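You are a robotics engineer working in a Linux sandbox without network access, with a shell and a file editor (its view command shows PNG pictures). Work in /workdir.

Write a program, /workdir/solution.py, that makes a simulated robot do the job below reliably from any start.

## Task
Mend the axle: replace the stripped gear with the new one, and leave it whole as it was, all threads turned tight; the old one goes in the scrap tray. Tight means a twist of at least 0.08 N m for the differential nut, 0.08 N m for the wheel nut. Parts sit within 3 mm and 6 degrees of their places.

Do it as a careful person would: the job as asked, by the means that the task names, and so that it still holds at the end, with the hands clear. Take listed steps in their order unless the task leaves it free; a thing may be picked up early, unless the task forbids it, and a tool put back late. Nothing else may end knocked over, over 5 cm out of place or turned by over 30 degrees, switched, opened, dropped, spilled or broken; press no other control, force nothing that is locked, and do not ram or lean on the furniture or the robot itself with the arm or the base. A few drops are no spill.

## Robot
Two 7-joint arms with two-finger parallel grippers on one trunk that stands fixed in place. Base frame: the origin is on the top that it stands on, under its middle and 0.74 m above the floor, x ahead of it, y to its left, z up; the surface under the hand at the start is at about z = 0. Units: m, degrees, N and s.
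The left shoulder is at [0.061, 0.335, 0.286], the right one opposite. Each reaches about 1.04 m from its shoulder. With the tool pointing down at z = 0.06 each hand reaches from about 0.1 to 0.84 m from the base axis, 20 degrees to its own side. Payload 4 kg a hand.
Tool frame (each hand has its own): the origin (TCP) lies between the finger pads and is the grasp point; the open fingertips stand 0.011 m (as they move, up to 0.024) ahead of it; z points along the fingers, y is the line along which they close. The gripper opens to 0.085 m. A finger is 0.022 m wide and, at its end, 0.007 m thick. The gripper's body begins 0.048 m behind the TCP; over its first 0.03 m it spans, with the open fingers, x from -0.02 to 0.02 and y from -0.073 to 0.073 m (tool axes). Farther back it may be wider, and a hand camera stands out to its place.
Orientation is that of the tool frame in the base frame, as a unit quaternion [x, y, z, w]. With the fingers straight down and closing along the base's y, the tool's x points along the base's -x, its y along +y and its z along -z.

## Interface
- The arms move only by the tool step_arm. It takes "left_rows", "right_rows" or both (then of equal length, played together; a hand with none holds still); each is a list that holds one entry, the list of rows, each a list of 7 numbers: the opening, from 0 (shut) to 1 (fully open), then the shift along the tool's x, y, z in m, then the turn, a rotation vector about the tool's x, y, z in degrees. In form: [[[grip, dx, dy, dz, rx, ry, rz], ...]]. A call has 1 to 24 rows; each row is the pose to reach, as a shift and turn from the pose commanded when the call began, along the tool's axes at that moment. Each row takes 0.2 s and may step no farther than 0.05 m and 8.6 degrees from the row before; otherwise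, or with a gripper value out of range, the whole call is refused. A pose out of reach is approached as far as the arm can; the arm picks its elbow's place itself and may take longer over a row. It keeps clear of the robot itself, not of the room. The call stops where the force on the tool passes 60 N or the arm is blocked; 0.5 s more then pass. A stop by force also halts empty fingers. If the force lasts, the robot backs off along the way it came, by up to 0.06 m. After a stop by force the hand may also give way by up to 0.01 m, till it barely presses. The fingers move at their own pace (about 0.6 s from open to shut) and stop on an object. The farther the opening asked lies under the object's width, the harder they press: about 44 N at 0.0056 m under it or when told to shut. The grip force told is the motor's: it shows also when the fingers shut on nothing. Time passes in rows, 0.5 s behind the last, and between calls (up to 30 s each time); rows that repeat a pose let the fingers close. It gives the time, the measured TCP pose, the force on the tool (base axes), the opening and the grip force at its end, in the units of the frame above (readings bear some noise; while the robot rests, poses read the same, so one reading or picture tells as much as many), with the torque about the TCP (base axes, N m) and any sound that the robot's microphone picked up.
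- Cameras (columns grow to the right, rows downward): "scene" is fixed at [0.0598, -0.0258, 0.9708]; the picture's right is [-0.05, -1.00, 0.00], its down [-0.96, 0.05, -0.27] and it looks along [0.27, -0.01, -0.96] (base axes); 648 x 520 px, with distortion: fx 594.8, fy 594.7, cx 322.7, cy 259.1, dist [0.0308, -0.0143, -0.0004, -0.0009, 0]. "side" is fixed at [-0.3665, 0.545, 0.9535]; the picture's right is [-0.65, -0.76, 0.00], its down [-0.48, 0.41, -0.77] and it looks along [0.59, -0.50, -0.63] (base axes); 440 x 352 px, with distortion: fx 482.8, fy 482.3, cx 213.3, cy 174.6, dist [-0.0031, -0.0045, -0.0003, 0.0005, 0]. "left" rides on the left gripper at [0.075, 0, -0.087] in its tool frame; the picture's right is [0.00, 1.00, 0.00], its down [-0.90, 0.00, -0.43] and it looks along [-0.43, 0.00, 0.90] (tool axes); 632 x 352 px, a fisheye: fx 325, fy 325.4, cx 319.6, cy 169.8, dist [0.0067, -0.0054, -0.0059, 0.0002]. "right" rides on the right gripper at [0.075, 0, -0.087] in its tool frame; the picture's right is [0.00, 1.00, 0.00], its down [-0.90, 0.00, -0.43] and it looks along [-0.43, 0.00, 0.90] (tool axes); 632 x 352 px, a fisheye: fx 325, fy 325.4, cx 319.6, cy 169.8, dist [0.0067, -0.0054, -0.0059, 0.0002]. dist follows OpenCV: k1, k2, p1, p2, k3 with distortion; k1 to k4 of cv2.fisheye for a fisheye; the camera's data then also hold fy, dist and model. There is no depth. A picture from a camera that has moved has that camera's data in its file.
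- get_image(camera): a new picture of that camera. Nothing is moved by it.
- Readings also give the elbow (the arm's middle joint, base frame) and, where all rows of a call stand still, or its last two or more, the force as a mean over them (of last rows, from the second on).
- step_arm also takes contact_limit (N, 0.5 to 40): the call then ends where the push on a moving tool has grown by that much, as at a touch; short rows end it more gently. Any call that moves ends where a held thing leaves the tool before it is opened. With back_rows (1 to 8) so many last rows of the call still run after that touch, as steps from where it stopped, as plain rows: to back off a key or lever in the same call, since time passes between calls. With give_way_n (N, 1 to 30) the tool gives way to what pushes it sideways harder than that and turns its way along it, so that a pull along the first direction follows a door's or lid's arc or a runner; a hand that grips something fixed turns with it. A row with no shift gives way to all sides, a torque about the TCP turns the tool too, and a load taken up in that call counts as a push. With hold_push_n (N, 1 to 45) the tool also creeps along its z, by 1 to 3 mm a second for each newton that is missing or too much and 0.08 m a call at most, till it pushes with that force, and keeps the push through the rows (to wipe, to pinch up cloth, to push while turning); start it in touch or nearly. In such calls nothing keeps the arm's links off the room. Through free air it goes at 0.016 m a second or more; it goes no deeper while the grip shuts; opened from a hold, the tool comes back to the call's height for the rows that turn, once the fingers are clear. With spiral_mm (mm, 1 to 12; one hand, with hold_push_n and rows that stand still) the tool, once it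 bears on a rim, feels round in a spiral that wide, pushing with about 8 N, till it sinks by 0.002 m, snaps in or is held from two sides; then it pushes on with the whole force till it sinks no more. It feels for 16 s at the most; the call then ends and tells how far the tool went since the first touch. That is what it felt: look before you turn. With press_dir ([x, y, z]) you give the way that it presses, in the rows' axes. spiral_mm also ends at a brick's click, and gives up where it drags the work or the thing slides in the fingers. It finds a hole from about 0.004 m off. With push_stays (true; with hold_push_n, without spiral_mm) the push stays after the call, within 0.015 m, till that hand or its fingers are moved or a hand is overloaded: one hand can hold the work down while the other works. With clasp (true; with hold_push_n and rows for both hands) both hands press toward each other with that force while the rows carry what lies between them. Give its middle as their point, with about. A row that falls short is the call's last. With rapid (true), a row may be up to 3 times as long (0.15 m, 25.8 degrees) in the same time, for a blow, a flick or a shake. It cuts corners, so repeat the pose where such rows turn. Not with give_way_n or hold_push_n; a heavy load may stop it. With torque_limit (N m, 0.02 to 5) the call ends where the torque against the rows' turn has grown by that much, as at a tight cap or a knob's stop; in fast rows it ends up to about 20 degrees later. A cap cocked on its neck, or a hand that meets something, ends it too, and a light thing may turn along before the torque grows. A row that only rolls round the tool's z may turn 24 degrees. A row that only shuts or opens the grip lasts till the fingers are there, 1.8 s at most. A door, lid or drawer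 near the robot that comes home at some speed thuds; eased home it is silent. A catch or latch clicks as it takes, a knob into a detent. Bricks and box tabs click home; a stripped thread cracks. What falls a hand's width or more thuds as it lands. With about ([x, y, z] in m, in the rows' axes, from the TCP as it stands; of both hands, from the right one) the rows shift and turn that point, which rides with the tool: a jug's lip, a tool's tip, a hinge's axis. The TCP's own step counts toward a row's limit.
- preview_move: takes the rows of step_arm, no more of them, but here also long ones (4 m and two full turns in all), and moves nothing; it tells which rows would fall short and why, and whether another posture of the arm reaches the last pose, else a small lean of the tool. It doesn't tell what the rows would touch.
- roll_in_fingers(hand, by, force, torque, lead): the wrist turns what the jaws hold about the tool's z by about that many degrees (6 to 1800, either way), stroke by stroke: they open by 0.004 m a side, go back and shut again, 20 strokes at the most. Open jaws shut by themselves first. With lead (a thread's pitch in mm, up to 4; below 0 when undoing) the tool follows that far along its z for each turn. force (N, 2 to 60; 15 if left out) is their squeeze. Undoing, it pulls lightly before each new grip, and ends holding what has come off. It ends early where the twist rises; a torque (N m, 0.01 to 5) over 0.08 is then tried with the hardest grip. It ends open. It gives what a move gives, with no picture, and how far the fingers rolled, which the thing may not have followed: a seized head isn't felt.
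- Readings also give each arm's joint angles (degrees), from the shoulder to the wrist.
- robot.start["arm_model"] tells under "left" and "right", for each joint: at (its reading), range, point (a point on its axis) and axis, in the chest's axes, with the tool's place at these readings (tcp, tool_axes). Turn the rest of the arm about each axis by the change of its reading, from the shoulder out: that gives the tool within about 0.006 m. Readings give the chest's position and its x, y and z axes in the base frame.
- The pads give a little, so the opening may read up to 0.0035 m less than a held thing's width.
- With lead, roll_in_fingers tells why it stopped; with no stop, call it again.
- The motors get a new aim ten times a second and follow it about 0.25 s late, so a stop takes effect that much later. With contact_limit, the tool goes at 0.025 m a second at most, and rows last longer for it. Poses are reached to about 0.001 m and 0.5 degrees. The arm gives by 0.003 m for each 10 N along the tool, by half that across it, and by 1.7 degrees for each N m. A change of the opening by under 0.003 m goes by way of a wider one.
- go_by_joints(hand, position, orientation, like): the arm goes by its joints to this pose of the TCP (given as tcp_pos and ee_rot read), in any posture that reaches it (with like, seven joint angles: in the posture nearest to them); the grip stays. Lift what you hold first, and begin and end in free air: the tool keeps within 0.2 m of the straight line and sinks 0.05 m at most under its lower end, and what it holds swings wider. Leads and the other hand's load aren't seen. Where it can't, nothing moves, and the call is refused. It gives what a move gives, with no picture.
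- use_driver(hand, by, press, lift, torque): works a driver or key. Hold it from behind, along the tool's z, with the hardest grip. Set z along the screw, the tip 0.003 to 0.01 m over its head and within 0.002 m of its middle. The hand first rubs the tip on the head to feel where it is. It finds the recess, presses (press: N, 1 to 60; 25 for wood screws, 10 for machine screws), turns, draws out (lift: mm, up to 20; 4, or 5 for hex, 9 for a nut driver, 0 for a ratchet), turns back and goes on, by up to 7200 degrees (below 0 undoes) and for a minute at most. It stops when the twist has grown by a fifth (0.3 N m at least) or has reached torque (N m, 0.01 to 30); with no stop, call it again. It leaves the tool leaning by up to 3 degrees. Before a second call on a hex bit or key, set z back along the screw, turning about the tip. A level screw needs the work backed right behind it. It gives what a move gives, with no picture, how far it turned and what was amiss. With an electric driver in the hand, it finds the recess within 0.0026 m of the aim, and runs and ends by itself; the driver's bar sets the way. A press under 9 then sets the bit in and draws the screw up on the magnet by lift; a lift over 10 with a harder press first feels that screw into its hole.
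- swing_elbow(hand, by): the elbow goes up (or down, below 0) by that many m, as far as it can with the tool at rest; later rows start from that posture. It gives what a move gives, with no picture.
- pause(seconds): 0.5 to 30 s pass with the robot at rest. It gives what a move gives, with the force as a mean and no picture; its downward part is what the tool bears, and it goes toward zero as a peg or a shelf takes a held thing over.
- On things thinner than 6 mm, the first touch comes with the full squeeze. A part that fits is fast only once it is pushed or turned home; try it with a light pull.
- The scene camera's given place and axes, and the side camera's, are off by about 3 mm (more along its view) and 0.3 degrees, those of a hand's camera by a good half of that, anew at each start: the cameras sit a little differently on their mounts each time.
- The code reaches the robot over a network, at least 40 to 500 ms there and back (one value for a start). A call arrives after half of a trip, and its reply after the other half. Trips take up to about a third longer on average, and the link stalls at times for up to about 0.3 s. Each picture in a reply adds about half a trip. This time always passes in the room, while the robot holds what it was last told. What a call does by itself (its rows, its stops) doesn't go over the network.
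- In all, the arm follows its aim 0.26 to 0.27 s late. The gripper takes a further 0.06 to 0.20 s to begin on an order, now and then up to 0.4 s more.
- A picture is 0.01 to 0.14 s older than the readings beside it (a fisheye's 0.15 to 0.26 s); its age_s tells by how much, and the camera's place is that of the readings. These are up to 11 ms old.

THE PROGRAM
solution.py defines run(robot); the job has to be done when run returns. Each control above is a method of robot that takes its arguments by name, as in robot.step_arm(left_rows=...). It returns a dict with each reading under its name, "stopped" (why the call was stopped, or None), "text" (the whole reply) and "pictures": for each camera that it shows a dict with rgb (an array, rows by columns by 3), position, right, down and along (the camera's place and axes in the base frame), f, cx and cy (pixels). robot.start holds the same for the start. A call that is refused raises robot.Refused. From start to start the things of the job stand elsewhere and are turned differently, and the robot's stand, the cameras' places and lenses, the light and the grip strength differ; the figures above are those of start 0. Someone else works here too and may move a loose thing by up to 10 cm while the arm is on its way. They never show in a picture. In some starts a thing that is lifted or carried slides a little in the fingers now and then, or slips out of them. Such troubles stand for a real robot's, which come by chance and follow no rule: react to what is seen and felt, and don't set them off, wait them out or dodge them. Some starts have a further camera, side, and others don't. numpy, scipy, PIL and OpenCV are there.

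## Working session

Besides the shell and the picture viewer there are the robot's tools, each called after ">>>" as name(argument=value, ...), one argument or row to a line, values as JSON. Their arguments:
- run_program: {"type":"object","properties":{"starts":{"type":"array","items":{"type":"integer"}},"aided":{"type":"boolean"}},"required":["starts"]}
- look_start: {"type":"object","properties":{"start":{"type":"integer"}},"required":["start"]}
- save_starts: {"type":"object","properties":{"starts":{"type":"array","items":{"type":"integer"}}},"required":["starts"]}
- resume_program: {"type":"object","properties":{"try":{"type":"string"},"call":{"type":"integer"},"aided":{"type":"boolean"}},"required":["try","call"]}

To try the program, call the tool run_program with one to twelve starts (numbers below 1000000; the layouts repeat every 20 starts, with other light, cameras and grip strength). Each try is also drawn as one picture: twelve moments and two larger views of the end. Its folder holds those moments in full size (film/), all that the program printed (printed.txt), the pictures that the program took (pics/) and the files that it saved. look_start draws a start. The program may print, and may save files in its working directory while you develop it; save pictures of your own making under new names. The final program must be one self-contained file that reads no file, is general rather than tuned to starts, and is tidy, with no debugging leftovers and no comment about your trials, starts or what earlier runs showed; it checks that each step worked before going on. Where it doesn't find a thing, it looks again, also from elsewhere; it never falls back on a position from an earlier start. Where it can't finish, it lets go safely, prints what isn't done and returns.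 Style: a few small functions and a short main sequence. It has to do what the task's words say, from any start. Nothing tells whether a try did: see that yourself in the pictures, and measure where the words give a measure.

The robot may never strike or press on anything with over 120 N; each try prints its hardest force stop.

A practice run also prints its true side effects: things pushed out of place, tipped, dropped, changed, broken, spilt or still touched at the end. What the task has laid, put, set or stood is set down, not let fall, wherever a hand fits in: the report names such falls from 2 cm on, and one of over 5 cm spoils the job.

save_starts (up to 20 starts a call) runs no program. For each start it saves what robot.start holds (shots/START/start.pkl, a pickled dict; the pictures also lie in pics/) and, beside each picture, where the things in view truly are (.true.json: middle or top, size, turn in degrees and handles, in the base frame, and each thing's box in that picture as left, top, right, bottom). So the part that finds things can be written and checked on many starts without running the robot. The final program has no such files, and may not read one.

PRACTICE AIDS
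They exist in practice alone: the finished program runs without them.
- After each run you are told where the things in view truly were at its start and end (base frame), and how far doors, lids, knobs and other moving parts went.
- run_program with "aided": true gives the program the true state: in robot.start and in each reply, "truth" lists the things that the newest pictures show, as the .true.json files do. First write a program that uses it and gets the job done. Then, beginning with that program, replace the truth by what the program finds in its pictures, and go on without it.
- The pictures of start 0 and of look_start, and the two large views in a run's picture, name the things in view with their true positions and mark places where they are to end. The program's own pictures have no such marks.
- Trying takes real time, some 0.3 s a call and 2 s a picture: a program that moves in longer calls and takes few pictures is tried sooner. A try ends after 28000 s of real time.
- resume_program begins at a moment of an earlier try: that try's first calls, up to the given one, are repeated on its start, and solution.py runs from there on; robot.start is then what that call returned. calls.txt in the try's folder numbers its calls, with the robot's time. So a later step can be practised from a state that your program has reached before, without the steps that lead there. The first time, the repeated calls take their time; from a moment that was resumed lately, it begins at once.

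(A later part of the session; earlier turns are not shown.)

```bash
cd /workdir/dev; cat build.sh; cat motion.py parts.py
```

```text
#!/bin/bash
# build.sh [final]
cd /workdir/dev
if [ "$1" = final ]; then cat motion.py parts.py vision.py job.py > ../solution.py; else cat motion.py parts.py vision.py job.py wrap.py $1 > ../solution.py; fi
python -m pyflakes ../solution.py 2>/dev/null; python -m py_compile ../solution.py && wc -l ../solution.py
"""Mend the axle: take it apart, scrap the stripped gear, fit the new one and build it up again.

Everything is found with the hand cameras. Heights are those of the base frame, in metres; angles are in degrees.
"""
import cv2
import numpy as np
from scipy.spatial.transform import Rotation as Rot

UP = np.array([0.0, 0.0, 1.0])
STILL = np.zeros(3)
FULL_GAP = 0.085
SHOULDER = {'left': np.array([0.061, 0.335]), 'right': np.array([0.061, -0.335])}


class Dropped(Exception):
    """The held part has left the fingers."""


class Stuck(Exception):
    """A step could not be done."""


def wrap(angle):
    return (angle + 180.0) % 360.0 - 180.0


def down(yaw=180.0, pitch=0.0):
    """Fingers down. At yaw 180 the camera is on the far side; pitch swings the fingers toward the camera's side."""
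    return Rot.from_euler('ZY', [yaw, 180.0 + pitch], degrees=True)


def yaw_of(rot):
    closing = rot.apply([0, 1, 0])
    return np.degrees(np.arctan2(-closing[0], closing[1]))


def turned(xy, angle):
    """Points in the plane, turned about the origin."""
    cos, sin = np.cos(np.radians(angle)), np.sin(np.radians(angle))
    return np.asarray(xy) @ np.array([[cos, sin], [-sin, cos]])


def apart(a, b):
    return np.linalg.norm(np.subtract(a[:2], b[:2]))


def tip_length(gap):
    """How far the fingertips stand ahead of the TCP at this opening."""
    return float(np.interp(gap, [0.02, 0.04, 0.05, 0.06, 0.073, 0.085], [0.0244, 0.0226, 0.0210, 0.0188, 0.0152, 0.011]))


# ---------------------------------------------------------------- one arm

class Hand:
    """One arm: keeps track of the pose last commanded and turns goals into rows."""

    def __init__(self, robot, side):
        self.robot, self.side = robot, side
        self.load, self.offset = None, STILL
        self.mount, self.axle = STILL, None
        self.read(robot.start)
        self.aim_gap = self.gap
        self.sync()

    def read(self, reply):
        self.stopped = reply['stopped']
        self.pos = np.array(reply[self.side + '_tcp_pos'])
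        self.rot = Rot.from_quat(reply[self.side + '_ee_rot'])
        self.force = np.array(reply[self.side + '_force'])
        self.twist = reply[self.side + '_moment'][2]
        self.gap = reply[self.side + '_finger_gap']
        self.joints = reply[self.side + '_joint angles']

    def sync(self):
        self.aim_pos, self.aim_rot = self.pos, self.rot

    def play(self, rows, **limits):
        """Run rows of (gap, shift, turn), given in tool axes from the commanded pose."""
        listed = [[float(np.clip(gap / FULL_GAP, 0, 1)), *map(float, shift), *map(float, turn)] for gap, shift, turn in rows]
        self.read(self.robot.step_arm(**{self.side + '_rows': [listed]}, **limits))
        self.aim_gap, shift, turn = rows[-1]
        start, way = self.aim_pos, self.aim_rot.apply(shift)
        self.aim_pos, self.aim_rot = start + way, self.aim_rot * Rot.from_rotvec(turn, degrees=True)
        error = np.linalg.norm(self.pos - self.aim_pos)
        if self.stopped and "row's line" in self.stopped and np.linalg.norm(turn) < 3:
            self.aim_pos = start + way * ((self.pos - start) @ way) / max(way @ way, 1e-12)
        elif self.stopped or error > 0.012:
            self.sync()
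        elif 'hold_push_n' in limits:
            self.aim_pos[2] = self.pos[2] - 0.0003 * self.force[2]
        elif np.linalg.norm(self.force) < 2.0:
            gain = 0.3 if error < 0.003 else 0.7
            self.aim_pos = self.aim_pos + gain * (self.pos - self.aim_pos)
            self.aim_rot = Rot.from_rotvec(gain * (self.rot * self.aim_rot.inv()).as_rotvec()) * self.aim_rot
        if self.load and (self.gap < self.load.width - 0.005 or 'left the tool' in (self.stopped or '')):
            self.load = None
            raise Dropped()

    def free_yaw(self, pos):
        """The yaw at which the last joint is in the middle of its range."""
        dx, dy = pos[:2] - SHOULDER[self.side]
        return np.degrees(np.arctan2(dy, dx)) + 180.0

    def winding(self):
        """How far the tool is turned from free_yaw, counted through the last joint."""
        joint = self.joints[6] * (-1 if self.side == 'left' else 1)
        return joint + wrap(yaw_of(self.aim_rot) - self.free_yaw(self.aim_pos) - joint)

    def go(self, pos, rot=None, gap=None, step=0.04, **limits):
        """Move in a straight line; a large change of yaw is rolled first, the way that the wrist allows."""
        pos = np.asarray(pos, float)
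        rot = self.aim_rot if rot is None else rot
        gap = self.aim_gap if gap is None else gap
        roll = wrap(yaw_of(rot) - self.free_yaw(pos)) + self.free_yaw(pos) - self.free_yaw(self.aim_pos) - self.winding()
        if abs(roll) > 50:
            self.play(roll_rows(-roll, self.aim_gap))
        for _ in range(4):
            shift = self.aim_rot.inv().apply(pos - self.aim_pos)
            turn = (self.aim_rot.inv() * rot).as_rotvec(degrees=True)
            steps = int(max(1, np.ceil(np.linalg.norm(shift) / step), np.ceil(np.linalg.norm(turn) / 8)))
            count = min(24, steps + (np.linalg.norm(shift) > 0.02 and not limits))
            shares = np.minimum(np.arange(1, count + 1) / steps, 1)
            self.play([(gap, shift * share, turn * share) for share in shares], **limits)
            if (limits and self.stopped) or (steps <= 24 and np.linalg.norm(self.pos - pos) < 0.012):
                return
            if self.stopped:
                break
        raise Stuck(f'the {self.side} hand did not get to {np.round(pos, 3)}')

    def rise(self, z, **options):
        self.go([*self.aim_pos[:2], z], **options)

    def reach(self, pos, within=0.0008, **options):
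        """Go to a pose in free air and correct till the readings are close to it."""
        for _ in range(5):
            self.go(pos, **options)
            if np.all(np.abs(self.pos - pos) < within):
                return

    def set_gap(self, gap):
        self.play([(gap, STILL, STILL)])

    def repose(self, pos, rot):
        """Go by the joints into the plain posture, with the elbow straight up."""
        sign = -1 if self.side == 'left' else 1
        free = self.free_yaw(np.asarray(pos))
        like = np.array([sign * (free - 180), 10, 0, 90, 0, 80, sign * wrap(yaw_of(rot) - free)])
        self.read(self.robot.go_by_joints(hand=self.side, position=np.asarray(pos).tolist(),
                                          orientation=rot.as_quat().tolist(), like=like.tolist()))
        self.sync()
        if np.linalg.norm(self.pos - pos) > 0.02:
            raise Stuck(f'the {self.side} hand did not get to {np.round(pos, 3)}')

    def look(self):
        return View(self.robot.get_image(camera=self.side)['pictures'][self.side], self.mount)


def roll_rows(angle, gap, shift=STILL, start=STILL, pace=24.0):
    count = max(1, int(np.ceil(abs(angle) / pace)))
    return [(gap, start + shift * k / count, UP * angle * k / count) for k in range(1, count + 1)]


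# ---------------------------------------------------------------- the kit

THREAD_TURN = 2160.0


class Part:
    """A round part of the axle.

    width: where it is gripped; seat: height of its underside on the axle; clear: how far the fingertips stay
    above its underside; tint: log(red / green) and log(blue / green), less the mat's; rims: (radius, height) of
    the edges that show, the top one first; lead: thread pitch.
    """

    def __init__(self, name, width, height, bore, seat, clear, tint, rims=None, lead=0.0):
        self.name, self.width, self.height, self.bore, self.seat = name, width, height, bore, seat
        self.tint, self.lead = np.array(tint), lead
        self.rims = rims or [(width / 2, height), (width / 2, 0)]
        self.thread, self.retries = lead * THREAD_TURN / 360, 0
        self.radius = max(width / 2, self.rims[-1][0])
        self.hold = clear + tip_length(width)
        self.squeeze = width - 0.008
        self.open = min(width + 0.018, 0.078)


OLD_GEAR = Part('stripped gear', 0.0493, 0.008, 0.008, 0.052, 0.0008, (0.37, -0.48))
NEW_GEAR = Part('new gear', 0.0493, 0.008, 0.008, 0.052, 0.0012, (0.26, -0.22))
HUB = Part('hub', 0.0218, 0.016, 0.008, 0.060, 0.006, (1.2, 0.86), rims=[(0.011, 0.016), (0.015, 0.003), (0.015, 0)])
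BEARING = Part('thrust bearing', 0.018, 0.006, 0.008, 0.076, 0.0018, (0.29, -0.26))
SPRING = Part('spring', 0.0153, 0.011, 0.009, 0.082, 0.002, (-0.4, -0.73))
DIFF_NUT = Part('differential nut', 0.0196, 0.009, 0.008, 0.094, 0.002, (-0.48, 0.22), lead=0.00125)
WHEEL = Part('wheel', 0.0539, 0.044, 0.005, 0.064, 0.014, (0.33, -1.5), rims=[(0.02115, 0.044)])
WHEEL_NUT = Part('wheel nut', 0.0196, 0.012, 0.005, 0.1087, 0.0025, (1.85, -0.08), lead=0.0008)
STACK = [HUB, BEARING, SPRING, DIFF_NUT, WHEEL, WHEEL_NUT]

MAT_TINT, TRAY_TINT = np.array([-0.23, 0.15]), np.array([1.25, -0.22])
TRAY_SIZE = np.array([0.11, 0.09])
MAT_Z, TRAY_Z, TRAY_RIM, BLOCK_Z, SHAFT_TOP = 0.002, 0.006, 0.024, 0.015, 0.118
TRAVEL_Z = 0.168
STROKE = 312.0
FLAT = np.eye(3)[:2]
BORE_POINTS = 24
FINGER_ROW = 200
```

```bash
cd /workdir/dev; cat vision.py; cat wrap.py
```

```text
# ---------------------------------------------------------------- seeing

class View:
    """A picture of a hand's camera, which sits off its given place by mount (in its own axes)."""

    def __init__(self, picture, mount):
        self.lens = picture
        self.axes = np.array([picture[key] for key in ('right', 'down', 'along')])
        self.eye = picture['position'] + mount @ self.axes
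        rgb = cv2.GaussianBlur(picture['rgb'].astype(np.float32), (0, 0), 0.8)
        self.slopes = [cv2.Sobel(np.log(rgb + 14), -1, *order, ksize=1) / 2 for order in ((1, 0), (0, 1))]
        tint = np.log((rgb[..., ::2] + 6) / (rgb[..., 1:2] + 6))
        mat = tint[np.linalg.norm(tint - MAT_TINT, axis=-1) < 0.2]
        self.tint = (tint - (np.median(mat, axis=0) if len(mat) > 5000 else MAT_TINT)).astype(np.float32)

    def project(self, points):
        lens = self.lens
        x, y, z = np.moveaxis((points - self.eye) @ self.axes.T, -1, 0)
        across = np.hypot(x, y) + 1e-12
        angle = np.arctan2(across, z)
        scale = angle * np.polyval([*lens['dist'][3::-1], 1], angle ** 2) / across
        return np.stack([lens['cx'] + lens['f'] * x * scale, lens['cy'] + lens['fy'] * y * scale], -1)

    def sample(self, image, points):
        return cv2.remap(image, self.project(points).astype(np.float32), None, cv2.INTER_LINEAR)

    def likeness(self, points, tint):
        """From 0 to 1: how near the colour at a table of points is to this tint."""
        return np.exp(-4 * np.sum((self.sample(self.tint, points) - tint) ** 2, -1) / (tint @ tint))

    def sharpness(self, points, tangents):
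        """The contrast across an outline; each row of points is one placing of it."""
        middle = points[len(points) // 2]
        along = self.project(middle + tangents * 0.001) - self.project(middle)
        along /= np.linalg.norm(along, axis=-1, keepdims=True) + 1e-9
        slope = self.sample(self.slopes[0], points) * along[:, 1:] - self.sample(self.slopes[1], points) * along[:, :1]
        return np.sqrt(np.linalg.norm(slope, axis=-1))

    def ray(self, point):
        """The step toward the camera, from this point, that rises by 1 m."""
        return (self.eye - point) / (self.eye[2] - point[2])


def grid(x_range, y_range, z, pitch):
    return np.stack(np.meshgrid(np.arange(*x_range, pitch), np.arange(*y_range, pitch), [z]), -1)[:, :, 0]


def ring(count):
    angles = np.linspace(0, 2 * np.pi, count, endpoint=False)
    return np.stack([np.cos(angles), np.sin(angles), 0 * angles], 1)


def outline(view, part, place):
    """Points and tangents of the part's edges that the camera sees; those of the bore come last."""
    points, tangents = [], []
    for radius, height, count in [(*rim, 48) for rim in part.rims] + [(part.bore / 2, part.height, BORE_POINTS)]:
        outward = ring(count)
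        rim = place + outward * radius + UP * height
        shown = (np.sum((view.eye - rim) * outward, 1) > 0) | (height > 0)
        points.append(rim[shown])
        tangents.append(np.cross(UP, outward[shown]))
    return np.concatenate(points), np.concatenate(tangents)


def fit(view, part, place, ways):
    """Shift the part by up to once each of these ways to where it matches: the place, its edges' and its colour's match."""
    points, tangents = outline(view, part, place)
    steps = np.stack(np.meshgrid(*[np.linspace(-1, 1, 13)] * len(ways)), -1).reshape(-1, len(ways)) @ np.array(ways)
    best = np.zeros(3)
    for scale in (1, 1 / 5, 1 / 25):
        shifts = best + steps * scale
        sharpness = view.sharpness(points + shifts[:, None], tangents)
        best, edges = shifts[sharpness.mean(1).argmax()], sharpness[sharpness.mean(1).argmax()]
    radius = part.rims[0][0]
    face = place + best + UP * part.height + ring(48)[None] * max(0.78 * radius, radius - 0.0035)
    edge = min(np.percentile(edges[:-BORE_POINTS], 25), np.median(edges[-BORE_POINTS:]))
    return place + best, edge, view.likeness(face, part.tint).mean()


def confirm(view, part, place, ways):
    """Where exactly the part is, if it is about where it is thought to be."""
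    place, edge, colour = fit(view, part, place, ways)
    return place if edge > 0.17 and edge * colour > 0.1 else None


def coloured_rings(view, part, level, area):
    """Places on this level where a ring of the part's size and colour shows, clear of the fingers."""
    pitch, radius = 0.0015, part.rims[0][0]
    places = grid(*area, level, pitch)
    reach = np.arange(-int(1.6 * radius / pitch), int(1.6 * radius / pitch) + 1) * pitch
    far = np.hypot(*np.meshgrid(reach, reach))
    inside, around = (far > part.bore / 2) & (far < radius), far > 1.25 * radius
    match = cv2.filter2D(view.likeness(places + UP * part.height, part.tint), -1, inside / inside.sum() - around / around.sum())
    peaks = (match == cv2.dilate(match, np.ones((9, 9)))) & (match > 0.47)
    return [place for place in places[peaks] if view.project(place + UP * part.height)[1] < FINGER_ROW]


def find_part(view, part, levels, area, axle=None):
    """The best match of the part standing on one of these levels; what shows in line with the axle is left out."""
    matches = []
    for level in levels:
        for place in coloured_rings(view, part, level, area):
            sight = place + view.ray(place) * np.arange(0.02, 0.125, 0.01)[:, None]
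            if axle is None or np.linalg.norm(sight[:, :2] - axle, axis=1).min() > 0.027:
                matches.append(fit(view, part, place, FLAT * 0.004))
    matches = [(edge * colour, place) for place, edge, colour in matches if edge > 0.26 and colour > 0.5]
    return max(matches, key=lambda match: match[0])[1] if matches else None


def find_on_shaft(view, part, axle):
    span = (SHAFT_TOP + 0.006 - part.seat) / 2
    place = confirm(view, part, np.array([*axle, part.seat - 0.004 + span]), [UP * span])
    if place is not None and place[2] < part.seat + 0.003:
        place[2] = part.seat
    return place


def find_tray(view, area):
    """The middle of the red tray and the yaw of its long side, if all of its outline shows."""
    pitch = 0.002
    places = grid(*area, TRAY_RIM - 0.004, pitch)
    red = (view.likeness(places, TRAY_TINT) > 0.2).astype(np.uint8)
    for contour in cv2.findContours(red, cv2.RETR_EXTERNAL, cv2.CHAIN_APPROX_SIMPLE)[0]:
        middle, size, yaw = cv2.minAreaRect(contour)
        spare = np.sort(size)[::-1] * pitch - TRAY_SIZE
        if -0.002 < spare.min() and spare.max() < 0.015 and cv2.contourArea(contour) > 0.75 * np.prod(size):
            return places[0, 0, :2] + np.array(middle) * pitch, yaw + 90 * (size[1] > size[0])
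    return None


def is_bare(view, spot, radius):
    """Whether nothing but the mat shows round this spot."""
    points = spot + np.array([ring(24) * r for r in np.linspace(0.003, radius, 8)])
    return np.mean(np.linalg.norm(view.sample(view.tint, points), axis=-1) > 0.25) < 0.06


# ---------------- development wrapper ----------------
import pickle as _pk, time as _time, sys as _sys, functools as _ft
np.set_printoptions(suppress=True, precision=4, linewidth=220)
_LOG = open('log.txt', 'w')
def log(*a): print(*a, file=_LOG, flush=True)
_TAG = ['']; _SEEN = {}; _B = [None]
_NAMES = ('stripped gear', 'new gear', 'differential hub', 'thrust bearing', 'differential spring', 'differential nut', 'foam wheel', 'wheel nut', 'scrap tray')

class _Spy:
    def __init__(s, robot):
        s._r, s.start, s.Refused, s.n, s.truth, s.last = robot, robot.start, robot.Refused, 0, robot.start.get('truth'), robot.start
    def __getattr__(s, name):
        f = getattr(s._r, name)
        def call(**kw):
            fr = _sys._getframe(1); who = []
            while fr and fr.f_code.co_name not in ('run', '_run'):
                who.append(fr.f_code.co_name); fr = fr.f_back
            who = '/'.join(w for w in reversed(who) if w not in ('play', 'call', 'bring', 'w', '<listcomp>', '<genexpr>', '<lambda>'))
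            try:
                r = f(**kw)
            except s.Refused as e:
                log('   REFUSED', who, name, e); raise
            s.n += name != 'preview_move'
            if name == 'preview_move':
                log('   preview', who, r['text'][:300]); return r
            if name == 'get_image':
                cam = kw['camera']; s.truth = r.get('truth'); H = _B[0].hands.get(cam) if _B[0] else None
                _pk.dump({'pic': r['pictures'][cam], 'truth': s.truth, 'who': who, 'cam': cam, 'tag': _TAG[0], 'mount': H and H.mount, 'axle': H and H.axle,
                          'r': {k: v for k, v in s.last.items() if k not in ('pictures', 'truth', 'arm_model')}}, open(f'p{s.n:03d}.pkl', 'wb'))
                log(f'{s.n:3d} t{s.last["clock"]:.0f} {who} PIC {cam} {_TAG[0]}')
                for t in s.truth or []:
                    if 'centre' in t and t['name'] in _NAMES:
                        key = (tuple(t['centre']), round(t['tilt'] / 2), t['yaw'] if 'nut' in t['name'] else 0)
                        if _SEEN.get(t['name']) != key:
                            _SEEN[t['name']] = key
                            log('        T', t['name'], t['centre'], 'yaw', t['yaw'], 'tilt', t['tilt'], t['foot_top_z'])
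                return r
            s.last = r
            k = kw.get('hand') or ('left' if 'left_rows' in kw else 'right' if 'right_rows' in kw else 'left')
            R = Rot.from_quat(r[k + '_ee_rot']); x = R.apply([-1, 0, 0]); a = R.apply([0, 0, 1])
            ex = [l for l in r['text'].split('\n') if l and not l.startswith(('left_', 'right_', 'left joints', 'right joints', 'chest', 'clock', 'stopped in'))]
            st = (r['stopped'] or '').replace('stopped in ', '').replace('the commanded pose', 'cmd')
            st = st.replace("the force on the tool changed by as much as was asked; cmd now lies on the row's line, as far along as the tool got", 'TOUCH').replace('; cmd is now the measured one', '')
            log(f"{s.n:3d} t{r['clock']:.0f} {who} {k[0].upper()} {np.round(np.array(r[k + '_tcp_pos']) * 1e3, 1)} yaw{np.degrees(np.arctan2(x[1], x[0])):.0f} tl{np.round(np.degrees(a[:2]), 1)} F{r[k + '_force']} Mz{r[k + '_moment'][2]} g{r[k + '_finger_gap'] * 1e3:.1f}/{r[k + '_gripper_force']:.0f} J{[int(v) for v in r[k + '_joint angles']]} ey{r[k + '_elbow'][1]:.2f}", st, ex or '')
            return r
        return call

def _trace(name, before=None, after=None):
    f = globals()[name]
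    @_ft.wraps(f)
    def w(*a, **k):
        if before: before(*a, **k)
        try:
            r = f(*a, **k)
        except Dropped:
            if name in ('fetch', 'park', 'put_on', 'scrap'): log('   !! DROPPED in', name, _TAG[0])
            raise
        if after: after(r, *a, **k)
        return r
    globals()[name] = w

def _begin(bench, part, deliver):
    _TAG[0] = part.name; log('====', deliver.__name__, part.name)
def _miss(name):
    return lambda r, *a, **k: (r is None or r is False or r is np.False_) and log('   !!', name, 'missed', _TAG[0])
_trace('survey', lambda b: _B.__setitem__(0, b))
_trace('bring', _begin)
_trace('fit', None, lambda r, v, part, place, ways: log('        fit', part.name, np.round(r[0] * 1e3, 1), 'by', np.round((r[0] - place) * 1e3, 1), 'edge %.2f colour %.2f' % r[1:]))
_trace('find_tray', None, lambda r, *a: log('        tray', r))
_trace('calibrate', None, lambda r, h: log('        CAL', h.side, np.round(h.axle * 1e3, 2), np.round(h.mount * 1e3, 2)))
for _n in ('fetch', 'park', 'put_on', 'scrap', 'grip', 'lift_off', 'unscrew', 'set_down', 'is_bare', 'held_offset', 'slide_down', 'tighten', 'screw_down', 'confirm'):
    _trace(_n, None, _miss(_n))

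_run = run
def run(robot):
    t = _time.time()
    _run(_Spy(robot))
    log('wall', round(_time.time() - t))
```

```bash
cd /workdir/dev; cat job.py
```

```text
# ---------------------------------------------------------------- the bench

REST = {'left': [0.42, 0.36, 0.6], 'right': [0.42, -0.335, 0.6]}
ROOM = 0.011
LOOKOUTS = np.array([[0.10, 0], [0.01, 0], [0.11, -0.16], [0.11, 0.16], [0.02, -0.16], [0.02, 0.12]])


class Bench:
    """The two hands and what is known about the things on the mat."""

    def __init__(self, robot):
        self.hands = {side: Hand(robot, side) for side in REST}
        self.hand = self.hands['right']
        self.tray = self.block = None
        self.places, self.clutter, self.slid = {}, [], []

    @property
    def axle(self):
        return self.hand.axle

    @property
    def area(self):
        """The ranges of x and y that the mat round the axle takes, with a margin."""
        return self.axle[:, None] + [[-0.16, 0.23], [-0.38, 0.32]]

    def use(self, side):
        """Bring this hand over the mat; the other one gets out of its way."""
        if side != self.hand.side:
            self.hand.rise(max(self.hand.aim_pos[2], 0.24))
            self.hand.repose(REST[self.hand.side], down(180, 30))
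            self.hand = self.hands[side]
            self.hand.repose([*(self.axle + [0.06, 0]), 0.26], down())
        return self.hand

    def hand_for(self, xy):
        return self.use('left' if reaches('left', xy) else 'right')

    def find(self, view, part):
        """Where the part's underside is, on the shaft or off it, or None."""
        levels = {NEW_GEAR: [BLOCK_Z, MAT_Z], OLD_GEAR: [TRAY_Z, MAT_Z]}.get(part, [MAT_Z])
        place = find_on_shaft(view, part, self.axle) if np.linalg.norm(self.hand.pos - [*self.axle, TRAVEL_Z]) < 0.02 else None
        return find_part(view, part, levels, self.area, self.axle) if place is None else place

    def obstacles(self, but):
        """Upright cylinders (x, y, radius, top) that stand for the stand, the leaflet, the tray and the loose parts."""
        (x, y), (middle, yaw) = self.axle, self.tray
        rim = ring(24)[:, :2] / np.abs(ring(24)[:, :2]).max(1, keepdims=True) * TRAY_SIZE / 2
        things = [(x, y, 0.028, 0.125), (x, y, 0.036, 0.05), (x, y, 0.05, 0.008), (0, 0, 0.06, 0.3)]
        things += [(x + 0.21 + z / 2, y + dy, 0.01, z) for z in (0.02, 0.06, 0.1, 0.14) for dy in np.arange(-0.26, 0.3, 0.02)]
        things += [(*point, 0.005, TRAY_RIM) for point in middle + turned(rim, yaw)]
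        things += [(*spot[:2], 0.02, 0.03) for spot in self.clutter] + [(*self.block, 0.04, 0.01)]
        things += [(*at[:2], part.radius, at[2] + part.height) for part, at in self.places.items() if part is not but]
        return np.array(things)


def reaches(side, xy):
    return apart(xy, SHOULDER[side]) > 0.262


def clearance(things, part, place, yaw):
    """The room between these things and the open gripper, its camera included, when it stands round the part."""
    x, y = turned(things[:, :2] - place[:2], -yaw).T
    height = things[:, 3] - (place[2] + part.hold - tip_length(part.width))
    side = np.minimum(part.open / 2 + np.interp(height, [0, 0.025, 0.04, 0.06, 0.08], [0.008, 0.014, 0.03, 0.04, 0.07]), 0.075)
    back, front = (np.interp(height, [0.06, 0.07, 0.085], [0.013, 0.02, far]) for far in (0.04, 0.1))
    beyond = np.maximum([np.abs(y) - side, np.maximum(x - back, -x - front)], 0)
    return np.min((np.hypot(*beyond) - things[:, 2])[height > -0.006])


def best_yaw(bench, part, place):
    """The yaw nearest to the usual one that leaves the gripper room, else the one with the most room."""
    things, free = bench.obstacles(part), bench.hand.free_yaw(place)
    yaws = [yaw for yaw in 180 + np.arange(-165, 181, 15) if abs(wrap(yaw - free)) < 150]
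    return max(yaws, key=lambda yaw: (min(clearance(things, part, place, yaw), ROOM), -abs(yaw - 180)))


def free_spot(bench, part):
    """The place on the mat behind the axle that is nearest to it and has room for the part and the fingers."""
    things = bench.obstacles(part)
    spots = grid((0.09, 0.17), (-0.26, 0.27), MAT_Z, 0.005).reshape(-1, 3)
    spots = spots[np.argsort(np.hypot(spots[:, 0] * 1.5, spots[:, 1]))] + [*bench.axle, 0]
    for yaws in ([180], [90, 135, 225]):
        for spot in spots:
            gap = np.min(np.linalg.norm(things[:, :2] - spot[:2], axis=1) - things[:, 2]) - part.radius
            if (gap > 0.018 and all(reaches(side, spot - [0.005, 0, 0]) for side in ('left', bench.hand.side))
                    and any(clearance(things, part, spot, yaw) > ROOM for yaw in yaws)):
                return spot
    raise Stuck(f'there is no free place for the {part.name}')


def travel(hand, xy, yaw=180.0, gap=None, z=TRAVEL_Z):
    """Up to a height that clears the axle, then across."""
    if hand.pos[2] < TRAVEL_Z - 0.012:
        hand.rise(TRAVEL_Z)
    hand.go([*xy[:2], z], down(yaw), gap)


def search(bench, what, finder, z=0.27):
    """Look from one place after another till the finder sees the thing."""
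    for spot in bench.axle + LOOKOUTS:
        hand = bench.hand if reaches(bench.hand.side, spot) else bench.hand_for(spot)
        travel(hand, spot, gap=FULL_GAP, z=z)
        found = finder(hand.look())
        if found is not None:
            return found
    raise Stuck(f'the {what} is nowhere to be seen')


def calibrate(hand):
    """Look at the wheel from opposite sides: their mean is the axle, what is left over is the camera's offset."""
    views, seen = [], []
    for winding in (90, -90):
        place = np.array([*hand.axle, WHEEL.seat])
        hand.reach(place + UP * 0.1, rot=down(hand.free_yaw(place) + winding), gap=WHEEL.open, within=0.005)
        views.append(hand.look())
        place = confirm(views[-1], WHEEL, place, FLAT * 0.012)
        if place is None:
            raise Stuck('the wheel is not where it showed before')
        seen.append(fit(views[-1], WHEEL, place, [*FLAT * 0.001, views[-1].ray(place + UP * WHEEL.height) * 0.008])[0])
    hand.axle = np.mean(seen, 0)[:2]
    hand.mount = np.mean([view.axes @ ([*hand.axle, WHEEL.seat] - place) for view, place in zip(views, seen)], 0)


def survey(bench):
    """Find the axle with both hands' cameras, then the tray and the new gear."""
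    left, right = bench.hands['left'], bench.hands['right']
    left.repose(REST['left'], down(180, 30))
    right.axle = np.array([0.19, 0.0])
    right.repose([0.29, 0.0, 0.33], down())
    right.axle = search(bench, 'axle', lambda view: find_part(view, WHEEL, [WHEEL.seat], ((0.05, 0.42), (-0.3, 0.3))), 0.33)[:2]
    calibrate(right)
    left.axle = right.axle
    calibrate(bench.use('left'))
    bench.places = {part: np.array([*bench.axle, part.seat]) for part in [OLD_GEAR] + STACK}
    bench.tray = search(bench, 'tray', lambda view: find_tray(view, bench.area))
    bench.places[NEW_GEAR] = search(bench, NEW_GEAR.name, lambda view: bench.find(view, NEW_GEAR))
    bench.block = bench.places[NEW_GEAR][:2]


# ---------------------------------------------------------------- taking hold

def grip(hand, part, place):
    """From above the part, go down round it and close; whether it is in the fingers."""
    goal = place + UP * part.hold
    hand.reach(place + UP * (part.height + 0.004 + tip_length(part.open)), gap=part.open)
    hand.go(goal, step=0.005, contact_limit=8)
    if hand.stopped:
        if hand.pos[2] > goal[2] + 0.009:
            return False
        goal[2] = hand.pos[2] + 0.003
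    hand.reach(goal)
    hand.set_gap(part.squeeze)
    if abs(hand.gap - part.width) > 0.003:
        hand.set_gap(part.open)
        return False
    hand.load, hand.offset = part, hand.rot.inv().apply(place - hand.pos) * [1, 0, 0]
    return True


def let_go(hand, part):
    hand.load = None
    hand.set_gap(part.open)


def lift_off(hand):
    """Draw the held part up and off the shaft, unless it holds fast."""
    hand.rise(hand.aim_pos[2] + 0.004, step=0.002, contact_limit=12)
    if hand.stopped:
        return False
    hand.rise(TRAVEL_Z, step=0.012)
    return True


def regrip(hand, nut, z, winding):
    """Open, centre on the nut, whose underside is at z, and roll to this winding of the wrist."""
    shift = hand.aim_rot.inv().apply([*hand.axle, z + nut.hold] - hand.aim_pos)
    rows = [(hand.aim_gap, shift * UP, STILL), (nut.open, shift * UP, STILL), (nut.open, shift, STILL)]
    rows += roll_rows(hand.winding() - winding, nut.open, start=shift)
    hand.load = None
    hand.play(rows + rows[-1:])


def turn(hand, nut, angle, squeeze, pull=0.0, pace=24.0, **limits):
    """Close on the nut and roll it along its thread, then pull if asked; returns the angle that the hand went."""
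    before = hand.winding()
    rows = [(squeeze, STILL, STILL)] + roll_rows(angle, squeeze, UP * nut.lead * angle / 360, pace=pace)
    if pull:
        rows += [(squeeze, rows[-1][1] - UP * pull, rows[-1][2])] * 3
    hand.play(rows, **limits)
    if abs(hand.gap - nut.width) > 0.004:
        hand.load = None
        raise Dropped()
    return before - hand.winding()


def unscrew(hand, nut, z):
    """Undo the nut stroke by stroke till it follows a light pull."""
    for stroke in range(12):
        if stroke:
            regrip(hand, nut, min(z + nut.lead * STROKE * stroke / 360, nut.seat + nut.thread + 0.001), -STROKE / 2)
        turn(hand, nut, -STROKE, nut.squeeze, pull=0.003)
        if hand.force[2] > -2.5:
            hand.load, hand.offset = nut, STILL
            if lift_off(hand):
                return True
    return False


def take_off(hand, part, place):
    if not grip(hand, part, place):
        return False
    if unscrew(hand, part, place[2]) if part.lead else lift_off(hand):
        return True
    let_go(hand, part)
    return False


def pick_up(bench, part, place):
    """Look again from close by, since a loose part may have been moved, and take it."""
    hand = bench.hand
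    travel(hand, place, best_yaw(bench, part, place), part.open)
    hand.go(place + UP * (part.height + 0.05), step=0.03)
    place = confirm(hand.look(), part, place, FLAT * 0.005)
    if place is None or not grip(hand, part, place):
        return False
    hand.rise(hand.aim_pos[2] + 0.02, step=0.01)
    return True


def fetch(bench, part):
    """Find the part, first where it was last, and take it from there; whether it is in the fingers."""
    place = bench.places[part]
    hand = bench.hand_for(place)
    on_axle = apart(place, bench.axle) < 0.02
    yaw = hand.free_yaw(place) - STROKE / 2 if on_axle and part.lead else 180.0
    travel(hand, bench.axle if on_axle else place, yaw, part.open)
    seen = bench.find(hand.look(), part)
    if seen is None and not on_axle:
        travel(hand, bench.axle)
        seen = bench.find(hand.look(), part)
    if seen is None:
        seen = search(bench, part.name, lambda view: bench.find(view, part))
    bench.places[part] = seen
    if apart(seen, place) > 0.02 or bench.hand_for(seen) is not hand:
        return False
    return take_off(hand, part, seen) if apart(seen, bench.axle) < 0.005 else pick_up(bench, part, seen)


# ---------------------------------------------------------------- putting down

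def set_down(bench, part, place):
    """Lower the held part till it bears, let go and see that it stands there."""
    hand = bench.hand
    goal = place + UP * part.hold
    hand.go(goal + UP * 0.018, step=0.03)
    for depth in (0.004, 0.010, 0.016):
        hand.go(goal - UP * depth, step=0.002, contact_limit=3)
        if hand.stopped:
            break
    else:
        raise Stuck(f'the {part.name} met nothing to stand on')
    let_go(hand, part)
    hand.go(place + UP * (part.height + 0.06), step=0.03)
    seen = confirm(hand.look(), part, place, FLAT * 0.012)
    bench.places[part] = place if seen is None else seen
    return seen is not None


def park(bench, part):
    """Stand the held part on a bare place of the mat."""
    for _ in range(6):
        spot = free_spot(bench, part)
        travel(bench.hand, spot, best_yaw(bench, part, spot))
        if is_bare(bench.hand.look(), spot, min(part.radius + 0.012, 0.03)):
            return set_down(bench, part, spot)
        bench.clutter.append(spot)
    raise Stuck(f'there is no bare place for the {part.name}')


def scrap(bench, part):
    """Lay the held gear in the middle of the tray."""
    for _ in range(4):
        middle, yaw = bench.tray
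        travel(bench.hand, middle, 90 + yaw % 180)
        tray = find_tray(bench.hand.look(), bench.area)
        if tray is None:
            park(bench, part)
            bench.tray = search(bench, 'tray', lambda view: find_tray(view, bench.area))
            return False
        bench.tray = tray
        if apart(tray[0], middle) < 0.005 and abs(wrap(2 * (tray[1] - yaw))) < 20:
            if not set_down(bench, part, np.array([*tray[0], TRAY_Z])):
                return False
            travel(bench.hand, tray[0], 90 + yaw % 180)
            bench.tray = find_tray(bench.hand.look(), bench.area) or tray
            return apart(bench.tray[0], bench.places[part]) < 0.025
    return False


# ---------------------------------------------------------------- building up

def held_offset(bench, part):
    """How far the held part's bore is beside the TCP, or None if the part has slid in the fingers."""
    hand = bench.hand
    offset = hand.rot.apply(hand.offset)
    expected = hand.pos + offset - UP * part.hold
    slide = fit(hand.look(), part, expected, [hand.rot.apply([0.008, 0, 0])])[0] - expected
    if np.linalg.norm(slide) > 0.002 + 0.0007 * bench.slid.count(part):
        bench.slid.append(part)
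        return None
    return (offset + slide / 2)[:2]


def slide_down(hand, part, xy):
    """Lower the held part over the shaft till it bears, a nut on its thread's start; feel for the hole where it catches."""
    hand.reach([*xy, SHAFT_TOP + 0.006 + part.hold], within=0.0006)
    z = part.seat + part.thread + part.hold
    for _ in range(5):
        hand.go([*xy, z - 0.004], step=0.003, contact_limit=4)
        if hand.pos[2] > z + 0.003:
            hand.play([(hand.aim_gap, STILL, STILL)] * 2, hold_push_n=8, spiral_mm=3)
        if hand.pos[2] < z + 0.003:
            return True
        xy = hand.pos[:2]
    return False


def tighten(hand, nut):
    """With the hardest grip, turn till the twist is well over what is asked, then lean on the nut some more."""
    regrip(hand, nut, nut.seat, 70)
    turn(hand, nut, 60, nut.squeeze, pace=3, torque_limit=0.13)
    if not hand.stopped:
        return False
    twists = []
    while len(twists) < 3 or (len(twists) < 12 and np.mean(twists[-3:]) < 0.15):
        hand.play([(nut.squeeze, STILL, UP * (1 if twists and twists[-1] > 0.18 else 4))] * 3)
        twists.append(hand.twist)
    return True


def screw_down(hand, nut):
    """Start the held nut on its thread and turn it tight; whether it went all the way."""
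    z, soft = nut.seat + nut.thread, nut.width - 0.004
    done = turn(hand, nut, STROKE, nut.squeeze, hold_push_n=3)
    hand.rise(hand.aim_pos[2] + 0.004, step=0.002)
    if hand.force[2] > -2.5:
        return False
    for _ in range(14):
        regrip(hand, nut, max(nut.seat, z - nut.lead * done / 360), STROKE / 2)
        loose = THREAD_TURN - 70 - done
        if loose > 24:
            done += turn(hand, nut, min(loose, STROKE), soft, torque_limit=0.08)
        else:
            done += turn(hand, nut, 130, soft, pace=6, torque_limit=0.06)
        if hand.stopped and tighten(hand, nut):
            return done > THREAD_TURN - 400
    return False


def put_on(bench, part):
    """Put the held part on the shaft, a nut screwed tight, and see that it sits in its place."""
    hand = bench.hand
    travel(hand, bench.axle, hand.free_yaw(bench.axle) + STROKE / 2 if part.lead else 180.0)
    offset = held_offset(bench, part)
    if offset is None:
        return False
    bench.places[part] = np.array([*bench.axle, part.seat])
    placed = slide_down(hand, part, bench.axle - offset) and (not part.lead or screw_down(hand, part))
    if not placed and hand.load and lift_off(hand):
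        return False
    let_go(hand, part)
    hand.go([*bench.axle, TRAVEL_Z], step=0.02)
    place = find_on_shaft(hand.look(), part, bench.axle)
    return placed and place is not None and place[2] < part.seat + 0.001


# ---------------------------------------------------------------- the job

def bring(bench, part, deliver):
    """Fetch the part and deliver it; after a miss, a slide or a slip, begin again from wherever it is then."""
    for _ in range(10):
        try:
            if fetch(bench, part) and deliver(bench, part):
                return
            if bench.hand.load:
                park(bench, part)
        except Dropped:
            bench.places[part] = bench.hand.pos * [1, 1, 0]
            bench.hand.play([(part.open, STILL, STILL)] * 6)
    raise Stuck(f'too many tries with the {part.name}')


def withdraw(bench):
    """Set down what is still held, and lift the open hand clear."""
    hand = bench.hand
    try:
        if hand.load:
            park(bench, hand.load)
        hand.set_gap(hand.gap + 0.015)
        hand.rise(max(hand.aim_pos[2], 0.26))
    except (Stuck, Dropped, hand.robot.Refused) as trouble:
        print('The hand could not withdraw:', repr(trouble))


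def run(robot):
    steps = [(part, park) for part in reversed(STACK)] + [(OLD_GEAR, scrap)] + [(part, put_on) for part in [NEW_GEAR] + STACK]
    bench = Bench(robot)
    try:
        survey(bench)
        while steps:
            bring(bench, *steps[0])
            steps.pop(0)
        print('The axle is mended.')
    except (Stuck, robot.Refused) as trouble:
        print(f'Stopped: {trouble}. Not done:', ', '.join(f'{deliver.__name__} {part.name}' for part, deliver in steps))
    withdraw(bench)
```

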